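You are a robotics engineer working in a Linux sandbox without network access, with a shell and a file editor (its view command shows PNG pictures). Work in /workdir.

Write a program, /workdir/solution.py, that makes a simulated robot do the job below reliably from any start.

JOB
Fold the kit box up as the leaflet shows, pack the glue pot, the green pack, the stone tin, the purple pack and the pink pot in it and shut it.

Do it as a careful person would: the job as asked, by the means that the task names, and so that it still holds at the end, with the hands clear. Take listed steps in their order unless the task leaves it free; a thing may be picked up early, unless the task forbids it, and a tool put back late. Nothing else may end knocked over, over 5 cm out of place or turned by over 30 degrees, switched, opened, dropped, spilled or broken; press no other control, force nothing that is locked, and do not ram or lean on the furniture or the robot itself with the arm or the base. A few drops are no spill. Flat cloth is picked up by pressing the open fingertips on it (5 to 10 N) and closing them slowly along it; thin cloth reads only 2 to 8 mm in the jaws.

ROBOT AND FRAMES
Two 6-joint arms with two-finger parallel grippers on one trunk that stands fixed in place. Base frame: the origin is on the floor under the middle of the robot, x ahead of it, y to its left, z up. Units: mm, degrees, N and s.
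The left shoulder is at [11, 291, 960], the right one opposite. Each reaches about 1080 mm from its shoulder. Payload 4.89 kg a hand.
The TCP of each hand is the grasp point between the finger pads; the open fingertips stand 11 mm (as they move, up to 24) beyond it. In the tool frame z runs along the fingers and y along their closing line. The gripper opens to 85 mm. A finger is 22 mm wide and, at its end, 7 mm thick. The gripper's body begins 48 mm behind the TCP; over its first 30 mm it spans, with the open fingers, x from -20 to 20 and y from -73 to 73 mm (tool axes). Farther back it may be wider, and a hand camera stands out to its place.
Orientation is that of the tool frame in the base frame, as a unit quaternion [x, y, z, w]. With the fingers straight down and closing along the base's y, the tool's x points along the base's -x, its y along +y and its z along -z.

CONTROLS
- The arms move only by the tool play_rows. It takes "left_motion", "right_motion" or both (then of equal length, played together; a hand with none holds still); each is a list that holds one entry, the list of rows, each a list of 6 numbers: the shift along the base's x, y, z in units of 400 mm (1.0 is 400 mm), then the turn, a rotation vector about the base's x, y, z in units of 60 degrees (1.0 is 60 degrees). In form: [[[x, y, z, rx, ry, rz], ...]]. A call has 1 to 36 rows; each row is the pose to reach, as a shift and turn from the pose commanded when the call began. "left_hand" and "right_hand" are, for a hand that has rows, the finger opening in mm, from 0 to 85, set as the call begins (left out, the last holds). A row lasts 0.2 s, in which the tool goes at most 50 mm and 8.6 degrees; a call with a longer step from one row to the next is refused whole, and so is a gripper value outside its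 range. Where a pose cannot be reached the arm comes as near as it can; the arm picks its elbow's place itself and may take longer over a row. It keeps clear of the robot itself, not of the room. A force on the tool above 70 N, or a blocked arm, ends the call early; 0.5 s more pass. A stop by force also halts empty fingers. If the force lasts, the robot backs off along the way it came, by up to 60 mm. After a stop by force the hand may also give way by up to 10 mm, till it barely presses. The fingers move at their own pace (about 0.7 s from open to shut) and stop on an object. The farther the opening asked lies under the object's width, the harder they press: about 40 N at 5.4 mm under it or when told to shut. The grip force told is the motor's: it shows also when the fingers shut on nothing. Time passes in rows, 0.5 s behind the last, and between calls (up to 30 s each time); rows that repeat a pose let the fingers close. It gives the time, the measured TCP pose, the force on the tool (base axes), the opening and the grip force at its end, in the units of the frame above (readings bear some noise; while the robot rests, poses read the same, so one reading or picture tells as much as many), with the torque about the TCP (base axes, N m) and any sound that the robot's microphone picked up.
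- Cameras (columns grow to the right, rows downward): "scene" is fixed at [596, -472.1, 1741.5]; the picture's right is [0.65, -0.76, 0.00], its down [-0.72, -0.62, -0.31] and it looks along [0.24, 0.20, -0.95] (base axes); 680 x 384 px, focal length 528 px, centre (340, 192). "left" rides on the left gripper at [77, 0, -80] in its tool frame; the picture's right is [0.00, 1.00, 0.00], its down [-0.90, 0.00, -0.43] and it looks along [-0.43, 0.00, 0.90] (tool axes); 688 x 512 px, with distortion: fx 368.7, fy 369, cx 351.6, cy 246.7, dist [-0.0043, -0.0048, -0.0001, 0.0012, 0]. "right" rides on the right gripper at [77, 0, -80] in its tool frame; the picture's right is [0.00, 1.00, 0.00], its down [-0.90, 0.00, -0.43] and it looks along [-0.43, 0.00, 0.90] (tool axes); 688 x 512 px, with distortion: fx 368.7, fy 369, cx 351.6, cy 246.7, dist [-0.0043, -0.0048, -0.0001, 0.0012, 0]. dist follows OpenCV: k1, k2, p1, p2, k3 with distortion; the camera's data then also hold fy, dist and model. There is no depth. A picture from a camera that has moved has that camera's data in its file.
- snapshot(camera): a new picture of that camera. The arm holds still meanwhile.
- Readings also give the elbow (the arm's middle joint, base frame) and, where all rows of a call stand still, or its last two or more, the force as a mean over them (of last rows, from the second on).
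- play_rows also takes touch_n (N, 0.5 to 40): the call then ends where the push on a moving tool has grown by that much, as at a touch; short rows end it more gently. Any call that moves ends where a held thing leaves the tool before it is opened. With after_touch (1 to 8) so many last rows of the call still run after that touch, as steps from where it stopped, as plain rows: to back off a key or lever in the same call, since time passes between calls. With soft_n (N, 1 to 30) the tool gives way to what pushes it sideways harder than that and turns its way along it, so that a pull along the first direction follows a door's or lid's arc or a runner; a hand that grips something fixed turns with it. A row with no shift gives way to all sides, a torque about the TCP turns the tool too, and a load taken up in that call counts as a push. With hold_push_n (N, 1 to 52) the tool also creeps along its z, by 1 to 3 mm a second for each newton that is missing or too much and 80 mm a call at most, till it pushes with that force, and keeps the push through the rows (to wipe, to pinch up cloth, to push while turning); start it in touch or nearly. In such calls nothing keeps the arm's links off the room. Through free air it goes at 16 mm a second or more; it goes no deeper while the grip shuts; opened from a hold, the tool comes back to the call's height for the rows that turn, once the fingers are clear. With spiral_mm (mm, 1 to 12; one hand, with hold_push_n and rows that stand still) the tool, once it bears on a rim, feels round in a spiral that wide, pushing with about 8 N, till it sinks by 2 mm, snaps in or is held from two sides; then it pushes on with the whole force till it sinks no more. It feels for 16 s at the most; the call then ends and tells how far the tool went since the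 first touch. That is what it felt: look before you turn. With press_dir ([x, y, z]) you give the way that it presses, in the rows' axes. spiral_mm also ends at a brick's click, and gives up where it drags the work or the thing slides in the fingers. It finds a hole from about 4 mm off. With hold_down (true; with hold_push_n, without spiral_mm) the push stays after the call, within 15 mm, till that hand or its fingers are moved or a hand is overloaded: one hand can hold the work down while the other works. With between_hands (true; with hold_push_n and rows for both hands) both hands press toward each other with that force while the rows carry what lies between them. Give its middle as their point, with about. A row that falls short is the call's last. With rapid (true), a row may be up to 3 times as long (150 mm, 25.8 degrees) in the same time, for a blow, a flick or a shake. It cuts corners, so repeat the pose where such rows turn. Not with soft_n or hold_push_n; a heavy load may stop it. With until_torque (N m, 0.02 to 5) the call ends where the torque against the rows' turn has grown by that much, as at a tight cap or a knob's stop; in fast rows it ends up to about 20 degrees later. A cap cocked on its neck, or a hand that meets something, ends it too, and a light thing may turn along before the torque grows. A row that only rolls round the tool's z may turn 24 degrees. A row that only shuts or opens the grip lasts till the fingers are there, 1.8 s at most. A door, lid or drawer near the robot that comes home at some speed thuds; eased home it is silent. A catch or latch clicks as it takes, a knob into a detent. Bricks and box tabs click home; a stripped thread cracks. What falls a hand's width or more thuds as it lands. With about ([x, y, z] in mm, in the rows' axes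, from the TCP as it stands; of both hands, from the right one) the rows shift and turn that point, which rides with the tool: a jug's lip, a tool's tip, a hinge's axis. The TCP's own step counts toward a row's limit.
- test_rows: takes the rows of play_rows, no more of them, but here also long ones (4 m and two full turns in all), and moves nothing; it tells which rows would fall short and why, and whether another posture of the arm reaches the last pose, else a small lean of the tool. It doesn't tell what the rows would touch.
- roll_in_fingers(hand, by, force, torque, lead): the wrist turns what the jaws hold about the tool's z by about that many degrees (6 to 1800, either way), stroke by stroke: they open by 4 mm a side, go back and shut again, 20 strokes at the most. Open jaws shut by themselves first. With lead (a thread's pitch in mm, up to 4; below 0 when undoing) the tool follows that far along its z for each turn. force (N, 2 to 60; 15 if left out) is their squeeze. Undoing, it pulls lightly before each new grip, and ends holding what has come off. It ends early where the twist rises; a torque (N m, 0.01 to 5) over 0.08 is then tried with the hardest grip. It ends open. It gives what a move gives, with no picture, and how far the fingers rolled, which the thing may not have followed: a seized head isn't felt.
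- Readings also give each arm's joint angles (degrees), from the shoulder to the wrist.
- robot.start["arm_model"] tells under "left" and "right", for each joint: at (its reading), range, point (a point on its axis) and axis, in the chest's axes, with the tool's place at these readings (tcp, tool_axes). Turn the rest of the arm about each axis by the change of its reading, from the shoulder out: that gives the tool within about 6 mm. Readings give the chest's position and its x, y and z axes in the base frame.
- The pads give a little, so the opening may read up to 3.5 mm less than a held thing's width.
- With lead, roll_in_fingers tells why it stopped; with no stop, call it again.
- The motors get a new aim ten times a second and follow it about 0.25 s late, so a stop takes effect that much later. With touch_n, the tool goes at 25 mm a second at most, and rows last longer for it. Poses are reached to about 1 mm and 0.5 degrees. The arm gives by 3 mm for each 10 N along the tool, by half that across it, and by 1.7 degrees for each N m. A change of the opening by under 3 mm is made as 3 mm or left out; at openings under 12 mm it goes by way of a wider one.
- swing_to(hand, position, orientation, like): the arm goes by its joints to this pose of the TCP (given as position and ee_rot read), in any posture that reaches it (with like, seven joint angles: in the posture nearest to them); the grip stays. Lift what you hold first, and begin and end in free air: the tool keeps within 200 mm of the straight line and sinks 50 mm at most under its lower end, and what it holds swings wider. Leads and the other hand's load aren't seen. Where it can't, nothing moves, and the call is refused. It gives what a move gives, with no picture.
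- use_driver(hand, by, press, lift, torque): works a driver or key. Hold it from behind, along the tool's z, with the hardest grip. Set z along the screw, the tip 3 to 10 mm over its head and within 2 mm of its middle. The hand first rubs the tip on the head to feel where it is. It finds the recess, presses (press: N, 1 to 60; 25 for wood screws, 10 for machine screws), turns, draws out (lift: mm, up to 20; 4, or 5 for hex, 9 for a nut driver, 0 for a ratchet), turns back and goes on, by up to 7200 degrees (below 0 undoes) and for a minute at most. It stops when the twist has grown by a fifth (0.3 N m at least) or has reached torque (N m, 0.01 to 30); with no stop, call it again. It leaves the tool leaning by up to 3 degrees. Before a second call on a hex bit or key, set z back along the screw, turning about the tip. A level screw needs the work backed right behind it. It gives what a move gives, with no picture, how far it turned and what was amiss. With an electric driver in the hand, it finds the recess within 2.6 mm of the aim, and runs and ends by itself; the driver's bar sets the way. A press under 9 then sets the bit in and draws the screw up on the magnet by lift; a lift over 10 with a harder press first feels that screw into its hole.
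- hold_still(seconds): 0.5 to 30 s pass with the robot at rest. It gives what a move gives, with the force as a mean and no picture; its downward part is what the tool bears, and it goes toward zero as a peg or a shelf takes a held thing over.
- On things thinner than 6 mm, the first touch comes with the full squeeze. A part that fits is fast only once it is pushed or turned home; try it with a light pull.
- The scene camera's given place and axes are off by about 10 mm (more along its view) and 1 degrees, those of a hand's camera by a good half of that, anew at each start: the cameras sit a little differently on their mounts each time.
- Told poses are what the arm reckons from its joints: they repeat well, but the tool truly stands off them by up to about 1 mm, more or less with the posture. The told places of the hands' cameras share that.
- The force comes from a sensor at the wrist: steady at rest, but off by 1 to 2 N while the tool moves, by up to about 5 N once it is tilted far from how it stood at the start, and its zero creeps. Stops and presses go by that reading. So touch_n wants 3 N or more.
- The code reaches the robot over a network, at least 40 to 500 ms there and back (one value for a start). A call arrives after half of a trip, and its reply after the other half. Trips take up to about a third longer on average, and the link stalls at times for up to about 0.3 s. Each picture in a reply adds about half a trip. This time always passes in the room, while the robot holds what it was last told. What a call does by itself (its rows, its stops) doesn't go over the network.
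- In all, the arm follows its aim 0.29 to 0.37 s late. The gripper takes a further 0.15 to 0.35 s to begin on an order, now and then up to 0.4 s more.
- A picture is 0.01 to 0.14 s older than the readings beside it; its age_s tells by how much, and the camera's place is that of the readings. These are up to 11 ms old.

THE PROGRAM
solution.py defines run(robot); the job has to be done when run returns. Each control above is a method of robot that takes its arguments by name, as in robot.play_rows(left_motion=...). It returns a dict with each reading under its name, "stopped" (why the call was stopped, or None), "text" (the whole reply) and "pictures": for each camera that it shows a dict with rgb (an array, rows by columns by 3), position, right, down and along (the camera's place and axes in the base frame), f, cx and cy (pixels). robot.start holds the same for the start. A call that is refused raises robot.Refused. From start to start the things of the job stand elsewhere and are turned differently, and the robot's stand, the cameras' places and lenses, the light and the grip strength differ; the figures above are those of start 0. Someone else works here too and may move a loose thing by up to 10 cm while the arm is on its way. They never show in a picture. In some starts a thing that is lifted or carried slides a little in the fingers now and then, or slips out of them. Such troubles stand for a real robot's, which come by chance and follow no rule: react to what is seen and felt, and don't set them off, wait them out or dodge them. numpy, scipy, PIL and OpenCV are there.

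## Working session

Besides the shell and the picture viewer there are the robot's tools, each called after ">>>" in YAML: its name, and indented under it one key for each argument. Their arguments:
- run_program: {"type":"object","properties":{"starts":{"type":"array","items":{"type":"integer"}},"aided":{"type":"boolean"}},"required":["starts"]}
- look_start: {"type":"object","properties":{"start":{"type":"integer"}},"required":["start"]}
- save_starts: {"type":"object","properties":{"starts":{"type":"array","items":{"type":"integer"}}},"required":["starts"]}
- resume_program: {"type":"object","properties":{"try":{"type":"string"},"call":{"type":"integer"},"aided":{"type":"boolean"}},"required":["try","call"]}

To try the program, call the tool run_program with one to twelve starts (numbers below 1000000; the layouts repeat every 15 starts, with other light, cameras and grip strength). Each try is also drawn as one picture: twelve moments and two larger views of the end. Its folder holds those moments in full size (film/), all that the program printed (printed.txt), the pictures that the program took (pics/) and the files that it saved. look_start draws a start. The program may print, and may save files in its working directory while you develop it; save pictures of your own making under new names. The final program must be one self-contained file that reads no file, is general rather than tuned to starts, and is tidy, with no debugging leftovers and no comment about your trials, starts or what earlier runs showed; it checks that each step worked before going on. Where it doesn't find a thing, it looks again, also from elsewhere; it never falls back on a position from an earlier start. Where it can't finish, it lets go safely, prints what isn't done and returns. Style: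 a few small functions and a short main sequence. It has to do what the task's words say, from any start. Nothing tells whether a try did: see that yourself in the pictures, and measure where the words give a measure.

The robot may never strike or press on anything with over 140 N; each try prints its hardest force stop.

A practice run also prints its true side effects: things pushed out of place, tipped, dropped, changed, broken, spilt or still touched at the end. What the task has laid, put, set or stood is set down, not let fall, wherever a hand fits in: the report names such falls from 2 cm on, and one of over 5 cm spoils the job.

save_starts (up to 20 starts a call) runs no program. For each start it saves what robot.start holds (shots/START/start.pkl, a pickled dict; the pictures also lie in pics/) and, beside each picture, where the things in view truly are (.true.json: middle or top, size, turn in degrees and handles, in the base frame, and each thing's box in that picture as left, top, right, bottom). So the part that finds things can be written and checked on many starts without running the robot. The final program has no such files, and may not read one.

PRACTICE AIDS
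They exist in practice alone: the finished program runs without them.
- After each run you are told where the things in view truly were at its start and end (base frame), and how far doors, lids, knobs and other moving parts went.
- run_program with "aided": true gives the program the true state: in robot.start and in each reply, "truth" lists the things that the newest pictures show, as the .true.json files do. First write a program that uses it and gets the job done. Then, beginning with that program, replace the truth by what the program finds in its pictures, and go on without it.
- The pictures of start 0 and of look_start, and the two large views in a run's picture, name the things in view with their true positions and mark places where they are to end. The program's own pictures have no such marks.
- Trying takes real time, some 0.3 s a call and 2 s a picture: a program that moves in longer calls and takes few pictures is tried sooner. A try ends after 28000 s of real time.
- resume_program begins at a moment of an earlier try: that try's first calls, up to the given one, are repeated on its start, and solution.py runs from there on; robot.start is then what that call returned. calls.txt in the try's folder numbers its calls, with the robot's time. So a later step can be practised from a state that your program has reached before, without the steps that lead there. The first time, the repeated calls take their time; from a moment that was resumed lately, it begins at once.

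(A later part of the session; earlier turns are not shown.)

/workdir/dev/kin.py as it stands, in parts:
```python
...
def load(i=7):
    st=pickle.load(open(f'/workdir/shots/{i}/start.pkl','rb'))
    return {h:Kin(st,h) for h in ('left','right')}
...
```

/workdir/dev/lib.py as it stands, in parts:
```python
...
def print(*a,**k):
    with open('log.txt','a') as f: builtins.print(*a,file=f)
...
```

View /tmp/a.png

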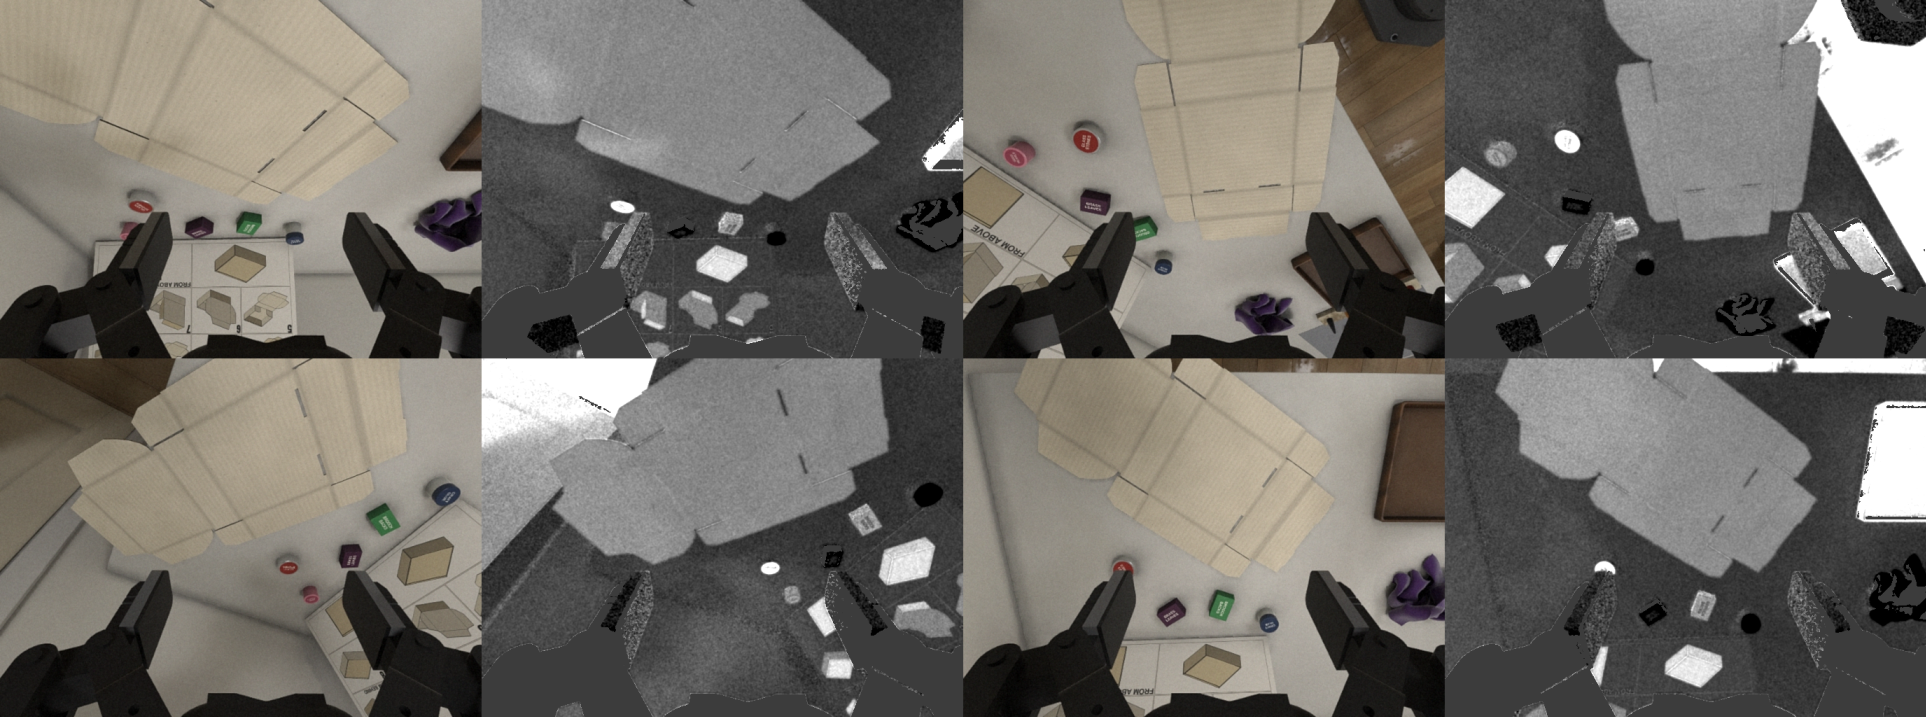

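```bash
cd /workdir; grep -n -m1 -A42 "PLAN purple" runs/036_start30/log.txt | cut -c1-200; echo; for s in 31 32; do grep -B4 -A8 -m1 "Trouble in the step 'fold the front" runs/036_start$s/log.txt | cut -c1-220; done
```

```text
101:PLAN purple pack Grip(heading=-22, lean=30, width=44) []
102-PLAN purple pack Grip(heading=-22, lean=30, width=44) ['[903.0 -59.0 739.6]']
103-93 209s R[979.4 -435.5 808.0] F[0.5 0.8 -1.1] g62/0  WALL18 | 
104-94 212s R[999.8 -444.0 769.2] F[1.1 0.7 -0.9] g62/0  WALL11 | 
105-95 214s R[999.7 -444.0 769.5] F[0.1 0.5 -0.1] g51/20  WALL11 | 
106-## Trouble in the step 'move the purple pack to a better place': it is not in the fingers
107-96 216s R[999.7 -443.9 769.5] F[0.3 0.5 0.1] g51/20 stopped in row 3 (right hand): the force on the tool changed WALL11 | 
108-97 218s R[999.7 -443.9 769.5] F[0.5 0.6 -0.8] g67/0  WALL11 | 
109-98 220s R[976.9 -434.0 832.3] F[0.7 0.5 -1.2] g67/0  WALL15 | 
110-99 221s L[560.0 289.9 959.6] F[0.6 -0.7 -0.2] g0/16  WALL20 | 
111-100 223s R[918.8 -358.6 1014.4] F[0.5 0.2 -1.9] g85/0   | 
112-ITEM purple pack 0.94 [1006.4 -446.1 740.6] 88 err ('[-0.6 0.9]', 1.0, 751.0, 0)
113-PLAN purple pack Grip(heading=-22, lean=30, width=44) []
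114-PLAN purple pack Grip(heading=-22, lean=30, width=44) ['[903.0 -59.0 739.6]']
115-102 226s R[979.0 -435.2 808.7] F[0.5 1.0 -1.5] g62/0  WALL19 | 
116-103 229s R[1000.0 -443.0 769.4] F[0.5 0.7 -1.5] g62/0  WALL11 | 
117-104 232s R[1000.0 -443.0 769.7] F[0.3 0.6 -0.6] g51/20  WALL11 | 
118-## Trouble in the step 'move the purple pack to a better place': it is not in the fingers
119-105 233s R[1000.0 -443.0 769.7] F[0.8 0.6 -0.3] g51/20 stopped in row 3 (right hand): the force on the tool changed WALL11 | 
120-106 235s R[999.9 -443.0 769.7] F[0.2 0.9 -1.3] g67/0  WALL11 | 
121-107 237s R[977.0 -433.9 832.4] F[0.7 0.6 -2.0] g67/0  WALL16 | 
122-108 238s L[560.0 289.9 959.6] F[0.2 -0.5 -0.1] g0/16  WALL19 | 
123-109 241s R[918.7 -359.0 1014.7] F[0.7 -0.1 -2.0] g85/0   | 
124-ITEM purple pack 0.94 [1006.9 -445.9 740.6] 88 err ('[-0.1 0.1]', 1.0, 751.0, 0)
125-PLAN purple pack Grip(heading=-22, lean=30, width=44) []
126-PLAN purple pack Grip(heading=-22, lean=30, width=44) ['[903.0 -59.0 739.6]']
127-111 244s R[979.4 -435.1 808.7] F[0.3 0.4 -1.3] g62/0  WALL20 | 
128-112 247s R[999.7 -443.6 769.5] F[0.4 0.5 -1.3] g62/0  WALL11 | 
129-113 249s R[999.6 -443.6 769.8] F[0.1 0.6 -0.2] g51/20  WALL11 | 
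130-## Trouble in the step 'move the purple pack to a better place': it is not in the fingers
131-114 250s R[999.6 -443.5 769.8] F[0.5 0.7 0.3] g51/20 stopped in row 3 (right hand): the force on the tool changed WALL11 | 
132-115 253s R[999.6 -443.5 769.8] F[0.3 0.1 -0.8] g67/0  WALL11 | 
133-116 255s R[977.2 -433.6 832.9] F[0.6 1.0 -1.1] g67/0  WALL16 | 
134-117 256s L[560.0 289.9 959.6] F[-0.3 -0.8 0.1] g0/16  WALL20 | 
135-118 258s R[919.1 -358.4 1014.8] F[0.5 -0.2 -1.5] g85/0   | 
136-ITEM purple pack 0.94 [1006.6 -446.0 740.6] 86 err ('[-0.4 1.0]', 0.0, 751.0, 0)
137-PLAN purple pack Grip(heading=-24, lean=27, width=44) []
138-PLAN purple pack Grip(heading=-24, lean=27, width=44) ['[903.0 -59.0 739.6]']
139-120 261s R[982.1 -434.9 809.3] F[0.4 0.3 -1.5] g62/0  WALL19 | 
140-121 264s R[1000.9 -442.8 769.4] F[0.1 0.2 -0.3] g62/0  WALL11 | 
141-122 267s R[1000.9 -442.8 769.8] F[-0.2 0.4 0.0] g51/20  WALL11 | 
142-## Trouble in the step 'move the purple pack to a better place': it is not in the fingers
143-123 268s R[1000.9 -442.8 769.8] F[0.8 0.1 -0.5] g51/20 stopped in row 3 (right hand): the force on the tool changed WALL11 | 

344 861s R[704.0 -255.6 783.1] F[0.6 0.6 0.0] g0/15   | 
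345 863s R[703.8 -255.6 768.8] F[0.3 0.6 1.8] g0/10   | 
346 865s R[703.6 -255.9 768.2] F[-2.5 5.6 45.4] g0/10   | 
347 870s L[829.9 -110.5 846.6] F[0.3 0.1 1.2] g0/16  left hand out of reach, approached as far as the arm can: row 14 (row 14: joint 3 at its end (1 is at the shoulder); short by 19.0 mm and 3. IK!left180 | RS=86 LS=84 L
## Trouble in the step 'fold the front ears in': left hand out of reach, approached as far as the arm can
348 872s L[830.3 -110.6 846.2] F[0.0 0.0 0.8] g16/0   | RS=86 LS=84 LF=-21 RB=85 LB=85 @705,-212,741,-3,t0
349 874s L[828.9 -107.4 868.6] F[0.0 0.1 0.5] g16/0  left hand out of reach, approached as far as the arm can: row 3 (row 3: joint 3 at its end (1 is at the shoulder); short by 12.0 mm and 0.0  IK!left34 IK!left91 | 
## Not done: fold the front ears in (left hand out of reach, approached as far as the arm can), and all that follows it.
350 876s L[828.7 -107.4 868.5] F[0.4 0.1 0.4] g32/0   | 
351 878s L[827.4 -104.2 891.1] F[0.0 0.1 0.2] g32/0  left hand out of reach, approached as far as the arm can: row 3 (row 3: joint 3 at its end (1 is at the shoulder); short by 12.0 mm and 0.0  IK!left110 IK!left51 | RS=
## The hands could not be drawn back: left hand out of reach, approached as far as the arm can
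END 877.7
239 609s R[699.2 -305.8 782.2] F[-0.3 0.0 0.4] g0/18  WALL10 | 
240 611s R[699.3 -305.7 768.9] F[-1.2 -0.2 3.5] g0/14  WALL9 | 
241 613s R[699.1 -306.3 768.2] F[-5.6 6.4 44.8] g0/14  WALL9 | 
242 617s L[809.7 -146.1 844.0] F[-0.2 -0.5 -0.2] g0/20  left hand out of reach, approached as far as the arm can: row 15 (row 15: joint 3 at its end (1 is at the shoulder); short by 18.0 mm and 3. IK!left113 WALL7 | RS=8
## Trouble in the step 'fold the front ears in': left hand out of reach, approached as far as the arm can
243 620s L[810.2 -146.0 842.8] F[0.0 -0.9 -0.7] g16/0  WALL8 | 
244 622s L[808.6 -141.5 876.9] F[0.2 -0.1 0.1] g16/0  left hand out of reach, approached as far as the arm can: row 4 (row 4: joint 3 at its end (1 is at the shoulder); short by 12.0 mm and 0.0  IK!left26 IK!left80 WALL8
## Not done: fold the front ears in (left hand out of reach, approached as far as the arm can), and all that follows it.
245 624s L[808.6 -141.6 876.9] F[0.4 -0.2 0.1] g32/0  WALL8 | 
246 626s L[806.5 -138.4 900.2] F[0.4 0.2 -0.3] g32/0  left hand out of reach, approached as far as the arm can: row 3 (row 3: joint 3 at its end (1 is at the shoulder); short by 12.0 mm and 0.0  IK!left108 IK!left51 WALL
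## The hands could not be drawn back: left hand out of reach, approached as far as the arm can
END 625.5
```

```bash
cd /workdir; for s in 30 31 32 33 34 35 40 44; do echo == $s; grep -B5 "not in the fingers" runs/036_start$s/log.txt | cut -c1-170 | grep -v "^--" | head -14; done
```

```text
== 30
PLAN glue pot Grip(heading=10, lean=15, width=34) []
PLAN glue pot Grip(heading=10, lean=15, width=34) ['[903.0 -134.0 739.6]']
57 140s R[960.3 -90.8 824.5] F[0.5 0.7 -1.0] g52/0   | 
58 143s R[972.1 -88.9 785.1] F[-1.5 -0.2 5.3] g52/1   | 
59 145s R[971.6 -88.7 780.9] F[0.6 0.3 -0.9] g30/0   | 
## Trouble in the step 'move the glue pot to a better place': it is not in the fingers
PLAN purple pack Grip(heading=-22, lean=30, width=44) []
PLAN purple pack Grip(heading=-22, lean=30, width=44) ['[903.0 -59.0 739.6]']
93 209s R[979.4 -435.5 808.0] F[0.5 0.8 -1.1] g62/0  WALL18 | 
94 212s R[999.8 -444.0 769.2] F[1.1 0.7 -0.9] g62/0  WALL11 | 
95 214s R[999.7 -444.0 769.5] F[0.1 0.5 -0.1] g51/20  WALL11 | 
## Trouble in the step 'move the purple pack to a better place': it is not in the fingers
PLAN purple pack Grip(heading=-22, lean=30, width=44) []
PLAN purple pack Grip(heading=-22, lean=30, width=44) ['[903.0 -59.0 739.6]']
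== 31
73 167s R[965.0 -24.5 811.5] F[1.0 -0.1 -0.2] g60/0   | 
74 170s R[984.6 -18.2 771.0] F[0.9 0.2 -0.2] g60/0   | 
75 177s R[984.6 -18.2 771.0] F[1.0 0.0 -0.1] g41/5   | 
76 179s R[975.2 -21.4 812.5] F[1.4 0.7 0.1] g41/5   | 
77 181s R[896.7 -138.5 812.5] F[0.5 0.2 -0.5] g41/5   | 
## Trouble in the step 'move the stone tin to a better place': it is not in the fingers
== 32
== 33
== 34
== 35
PLAN pink pot Grip(heading=-70, lean=18, width=34) []
PLAN pink pot Grip(heading=-80, lean=18, width=34) ['[903.0 -279.0 741.6]']
78 182s R[944.5 -450.3 819.5] F[0.0 -0.6 0.0] g52/0   | 
79 185s R[947.5 -464.6 776.5] F[0.1 0.1 0.2] g52/0  WALL18 | 
80 187s R[947.5 -464.5 776.5] F[0.2 0.2 0.2] g30/0  WALL18 | 
## Trouble in the step 'move the pink pot to a better place': it is not in the fingers
== 40
== 44
```

```bash
cd /workdir; for s in 30 31 32 33 34 35 40 44; do awk -v s=$s '/^PLAN/{n=$2" "$3" "$5" "$6" "$7; c=0} /^[0-9]+ /{c++; if(n!="" && (c==3||c==5)){ match($0,/g[0-9]+\/[0-9]+/); o=o" "substr($0,RSTART,RLENGTH); if(c==5){print s,n,o; n="";o=""}}} /^PLAN/{o=""}' runs/036_start$s/log.txt; done | grep -v "g85\|g0/" | sort -k2,3; grep -n "def pick\|def grip\|def take" -A14 dev/main.py | head -50
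```

```text
30 glue pot lean=15, width=34) ['[903.0  g30/0 g46/0
30 glue pot lean=27, width=34) ['[903.0  g34/19 g34/18
33 glue pot lean=18, width=34) ['[918.0  g34/18 g34/19
34 glue pot lean=15, width=34) ['[903.0  g34/18 g34/18
40 glue pot lean=15, width=34) ['[908.0  g34/20 g34/20
44 glue pot lean=24, width=34) ['[930.0  g34/17 g34/18
30 green pack lean=21, width=34) ['[928.0  g34/7 g34/7
31 green pack lean=21, width=48) ['[908.0  g48/8 g48/7
33 green pack lean=18, width=34) ['[933.0  g34/10 g34/9
34 green pack lean=18, width=34) ['[923.0  g34/17 g34/16
31 pink pot lean=21, width=34) ['[983.0  g34/5 g34/6
34 pink pot lean=15, width=34) ['[948.0  g33/18 g33/18
35 pink pot lean=18, width=34) ['[903.0  g30/0 g46/0
40 pink pot lean=15, width=34) ['[918.0  g34/18 g34/18
30 purple pack lean=27, width=44) ['[903.0  g51/19 g67/0
30 purple pack lean=27, width=44) ['[903.0  g51/20 g67/0
30 purple pack lean=30, width=44) ['[903.0  g51/20 g67/0
30 purple pack lean=30, width=44) ['[903.0  g51/20 g67/0
30 purple pack lean=30, width=44) ['[903.0  g51/20 g67/0
31 purple pack lean=15, width=32) ['[923.0  g32/8 g32/8
34 purple pack lean=39, width=44) ['[923.0  g44/14 g43/13
35 purple pack lean=0, width=44) ['[953.0  g44/11 g44/11
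40 purple pack lean=15, width=32) ['[928.0  g32/18 g32/18
31 stone tin lean=27, width=42) ['[903.0  g41/5 g41/5
40 stone tin lean=0, width=42) ['[903.0  g42/19 g42/19
46:def grip_pose(item, place, heading, lean, width):
47-    """The pose that has the item standing at `place` between the ends of the pads."""
48-    c, s, _ = unit(lean)
49-    rot = attitude(heading, lean)
50-    height = max(5, item.height - 17) + HALF * s + 7 * c
51-    return place + UP * height - rot.apply([0, 0, tip_depth(width) - 7]), rot
52-
53-
54:def grip_cost(item, place, grip, others, wall):
55-    """Low for an upright grip with room round it, endless for one out of reach."""
56-    heading, lean, width = grip
57-    tcp, rot = grip_pose(item, place, *grip)
58-    wrist = tcp - rot.apply([0, 0, 242])
59-    if np.linalg.norm(wrist[:2] - SHOULDER) > 914 - 115 * (1 - unit(lean)[0]) or wrist[1] < wall + 190:
60-        return np.inf
61-    hand = tcp + rot.apply([(x, y * (width / 2 + 18), 15) for x in (-HALF, HALF) for y in (-1, 1)] + [(95, 0, -85)])
62-    room = min((np.linalg.norm(point[:2] - at[:2]) - np.hypot(other.length, 0 if other.round else other.width) / 2
63-                for other, (at, _) in others.items() for point in hand if point[2] < at[2] + other.height + 15), default=99)
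64-    return lean + abs(heading) / 20 + 4 * max(0, 8 - room)
65-
66-
67-def plan_grip(item, place, yaw, others, wall):
68-    """The best heading, lean and width; a pack may be taken askew, since the jaws square it up."""
--
143:    def grip(self, hand, gap):
144-        self.move(hand, gap=gap, rest=5)
145-
146-    def wait(self, seconds):
147-        self.state = self.robot.hold_still(seconds=seconds)
148-
149-    def downward(self, hand):
150-        """The way to press so that the arm's give does not drag the work sideways."""
151-        back = self.aim[hand][0] * (-1, -1, 0) + (60, 420 if hand == "left" else -420, 0)
152-        way = 0.16 * back / np.linalg.norm(back) - UP
153-        return way / np.linalg.norm(way)
154-
155-    def press(self, hand, newtons):
156-        """Press down and keep pressing while the other hand works."""
157-        self.state = self.robot.play_rows(**{hand + "_motion": [[[0.0] * 6] * 8]}, hold_push_n=newtons, hold_down=True,
--
418:    def pick(self, item, place, heading, lean, width):
419-        pose = grip_pose(item, place, heading, lean, width)
420-        self.arms.travel("right", (pose[0] - pose[1].apply([0, 0, 50]), pose[1]), self.box.origin[2] + 110, width + 18)
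421-        self.arms.move("right", (pose[0] - pose[1].apply([0, 0, 50]), pose[1]))
422-        self.arms.move("right", pose, step=10, rest=1)
423-        self.arms.grip("right", width - 4)
424-        self.arms.shift("right", pose[1].apply([0, 0, -15]), step=8)
425-
426-    def put(self, item, place, heading, lean, width):
427-        pose = grip_pose(item, place, heading, lean, width)
```

```bash
cd /workdir/dev; cat kin.py; python3 - <<'E'
import pickle,numpy as np
s=pickle.load(open('/workdir/shots/7/start.pkl','rb'))
m=s['arm_model']; np.set_printoptions(precision=1,suppress=True)
for h in ('left','right'):
    print(h,{k:v for k,v in m[h].items() if k!='joints'} if isinstance(m[h],dict) else m[h])
    for j in m[h].get('joints',[]): print(j)
for n in range(15):
    s=pickle.load(open(f'/workdir/shots/{n}/start.pkl','rb')); print(n,s['chest position'],s['arm_model']['left']['joints'][0]['point'],s['arm_model']['left']['joints'][1]['point'])
E
```

```text
import numpy as np, pickle
from scipy.spatial.transform import Rotation as Rot
DOWN = Rot.from_quat([0,1,0,0])
def rz(a): return Rot.from_euler('z',a,degrees=True)
def ry(a): return Rot.from_euler('y',a,degrees=True)
def rx(a): return Rot.from_euler('x',a,degrees=True)
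IDX=[0,1,3,4,5,6]
def rod(a,t):
    K=np.array([[0,-a[2],a[1]],[a[2],0,-a[0]],[-a[1],a[0],0]])
    return np.eye(3)+np.sin(t)*K+(1-np.cos(t))*K@K
class Kin:
    def __init__(s,start,h):
        m=start['arm_model'][h]; c=np.array(start['chest position'])
        s.q0=np.array(m['at'])[IDX]; s.ax=np.array(m['axis'])[IDX]; s.ax/=np.linalg.norm(s.ax,axis=1)[:,None]
        s.pt=np.array(m['point'])[IDX]+c; s.tcp=np.array(m['tcp'])+c; s.R0=np.array(m['tool_axes']).T
        s.rng=np.array(m['range'])[IDX]
    def fk(s,q):
        R=np.eye(3); t=np.zeros(3); ax=[]; pt=[]
        for i in range(6):
            ax.append(R@s.ax[i]); pt.append(R@s.pt[i]+t)
            Ri=rod(s.ax[i],np.radians(q[i]-s.q0[i]))
            t=t+R@(s.pt[i]-Ri@s.pt[i]); R=R@Ri
        return R@s.tcp+t, R@s.R0, np.array(ax), np.array(pt)
    def ik(s,p,Rm,q=None,it=60):
        q=np.array(s.q0 if q is None else q,float)
        for _ in range(it):
            P,R,ax,pt=s.fk(q)
            e=np.r_[np.array(p)-P, 300*Rot.from_matrix(Rm@R.T).as_rotvec()]
            if np.linalg.norm(e)<0.1: break
            J=np.vstack([np.cross(ax,P-pt).T,300*ax.T])
            dq=np.degrees(np.linalg.solve(J.T@J+100*np.eye(6),J.T@e))
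            dq*=min(1,15/np.abs(dq).max())
            q=np.clip(q+dq,s.rng[:,0],s.rng[:,1])
        return q,np.linalg.norm(e)
def load(i=7):
    st=pickle.load(open(f'/workdir/shots/{i}/start.pkl','rb'))
    return {h:Kin(st,h) for h in ('left','right')}
def ori(az,tilt,roll=0): return rz(az)*ry(-tilt)*rz(roll)*DOWN
def seg(a,b,r,d=12):
    a=np.array(a,float); b=np.array(b,float); n=max(2,int(np.linalg.norm(b-a)/d)+2)
    return np.c_[np.linspace(a,b,n),np.full(n,r)]
def tipz(gap):
    s=(42.5-gap/2); dy=37-s+0.0   # spring link 57 long
    return 11+np.sqrt(57.15**2-(dy)**2)-np.sqrt(57.15**2-37**2)
def hand_spheres(gap=0):
    g=gap/2; t=tipz(gap); S=[]
    for sg in (1,-1):
        for x in (-7,0,7):
            S.append(seg((x,sg*(g+3.5),t-3.5),(x,sg*(g+3.5),t-36),3.5,4))
        for x in (-3,3): S.append(seg((x,sg*(g+8),t-10),(x,sg*(g+8),t-36),5,5))
        ko=60+13*gap/85
        for x in (-7,7):
            S.append(seg((x,sg*(g+6),t-44),(x,sg*(g+25),t-50),7,6))
            S.append(seg((x,sg*(g+25),t-50),(x,sg*(ko-7),-62-20*gap/85),7,7))
        for x in (-13,13): S.append(seg((x,sg*(g+6),t-44),(x,sg*13,-80),6.5,7))
        S.append(seg((0,sg*(ko-8),-62-20*gap/85),(0,sg*30,-88),10,8))
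        S.append(seg((0,sg*22,-70),(0,sg*22,-85),20,8))
    S.append(seg((0,0,-68),(0,0,-70),20))
    S.append(seg((0,0,-112),(0,0,-200),38.5))
    for y in (-8,8): S.append(seg((81,y,-86),(85,y,-95),14)); S.append(seg((-47,y,-76),(-47,y,-92),12,8))
    S.append(seg((37,0,-110),(75,0,-92),8))
    return np.vstack(S)
def arm_spheres(k,q,gap=0):
    P,R,ax,pt=k.fk(q); h=hand_spheres(gap); h[:,:3]=h[:,:3]@R.T+P
    z=R[:,2]; W=P-242*z; n=ax[3]*np.sign((W-pt[3])@ax[3]); 
    a5=ax[4]*np.sign((pt[4]-W)@ax[4]); W4=W+99.7*a5; F=W4-127*n
    b=pt[0]; E=pt[2]+n*((F-pt[2])@n)
    S=[seg(W+40*z,W-25*z,42,15),seg(W,W4+25*a5,42,15),seg(W4,F-25*n,42,15),seg(F,E,42,25),seg(E-10*n,E+150*n,60,25),seg(E+131*n,b+138*n,55,30)]
    return h,np.vstack(S)
def gapd(A,B):
    d=np.linalg.norm(A[:,None,:3]-B[None,:,:3],axis=2)-A[:,None,3]-B[None,:,3]
    return d.min()
left {'at': [23.77, 15.71, 0.0, 82.7, 98.42, 89.98, 23.76], 'range': [[-170.0, 170.0], [-95.0, 112.0], [0.0, 0.0], [2.0, 164.0], [-66.0, 273.0], [-170.0, 170.0], [-175.0, 175.0]], 'point': [[60.0, 420.0, 0.0], [4.4, 293.7, 0.0], [4.4, 293.7, 0.0], [162.5, 367.2, 409.1], [517.4, 210.9, 351.8], [466.2, 94.7, 351.8], [557.7, 54.3, 251.8]], 'axis': [[0.0, 0.0, -1.0], [0.4031, 0.9151, 0.0], [0.0, 0.0, 0.0], [0.4031, 0.9151, 0.0], [-0.4031, -0.9151, 0.0], [0.9151, -0.4031, 0.0001], [0.0, 0.0003, 1.0]], 'slides': [False, False, False, False, False, False, False], 'tcp': [557.7, 54.3, 109.7], 'tool_axes': [[-1.0, 0.0002, 0.0], [0.0002, 1.0, -0.0003], [0.0, -0.0003, -1.0]]}
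right {'at': [-13.47, -16.88, 0.0, 128.74, 111.86, 89.91, -13.39], 'range': [[-170.0, 170.0], [-95.0, 112.0], [0.0, 0.0], [2.0, 164.0], [-66.0, 273.0], [-170.0, 170.0], [-175.0, 175.0]], 'point': [[60.0, -420.0, 0.0], [92.1, -285.8, 0.0], [92.1, -285.8, 0.0], [-58.4, -384.4, 406.7], [295.4, -469.2, 260.8], [325.0, -345.7, 260.8], [422.3, -368.8, 160.8]], 'axis': [[0.0, 0.0, 1.0], [0.233, 0.9725, 0.0], [0.0, 0.0, 0.0], [0.233, 0.9725, 0.0], [-0.233, -0.9725, 0.0], [-0.9725, 0.233, -0.0002], [0.0005, 0.0015, -1.0]], 'slides': [False, False, False, False, False, False, False], 'tcp': [422.4, -368.6, 18.7], 'tool_axes': [[-1.0, 0.0014, -0.0005], [0.0014, 1.0, 0.0015], [0.0005, 0.0015, -1.0]]}Traceback (most recent call last):
  File "<stdin>", line 8, in <module>
KeyError: 'joints'
```

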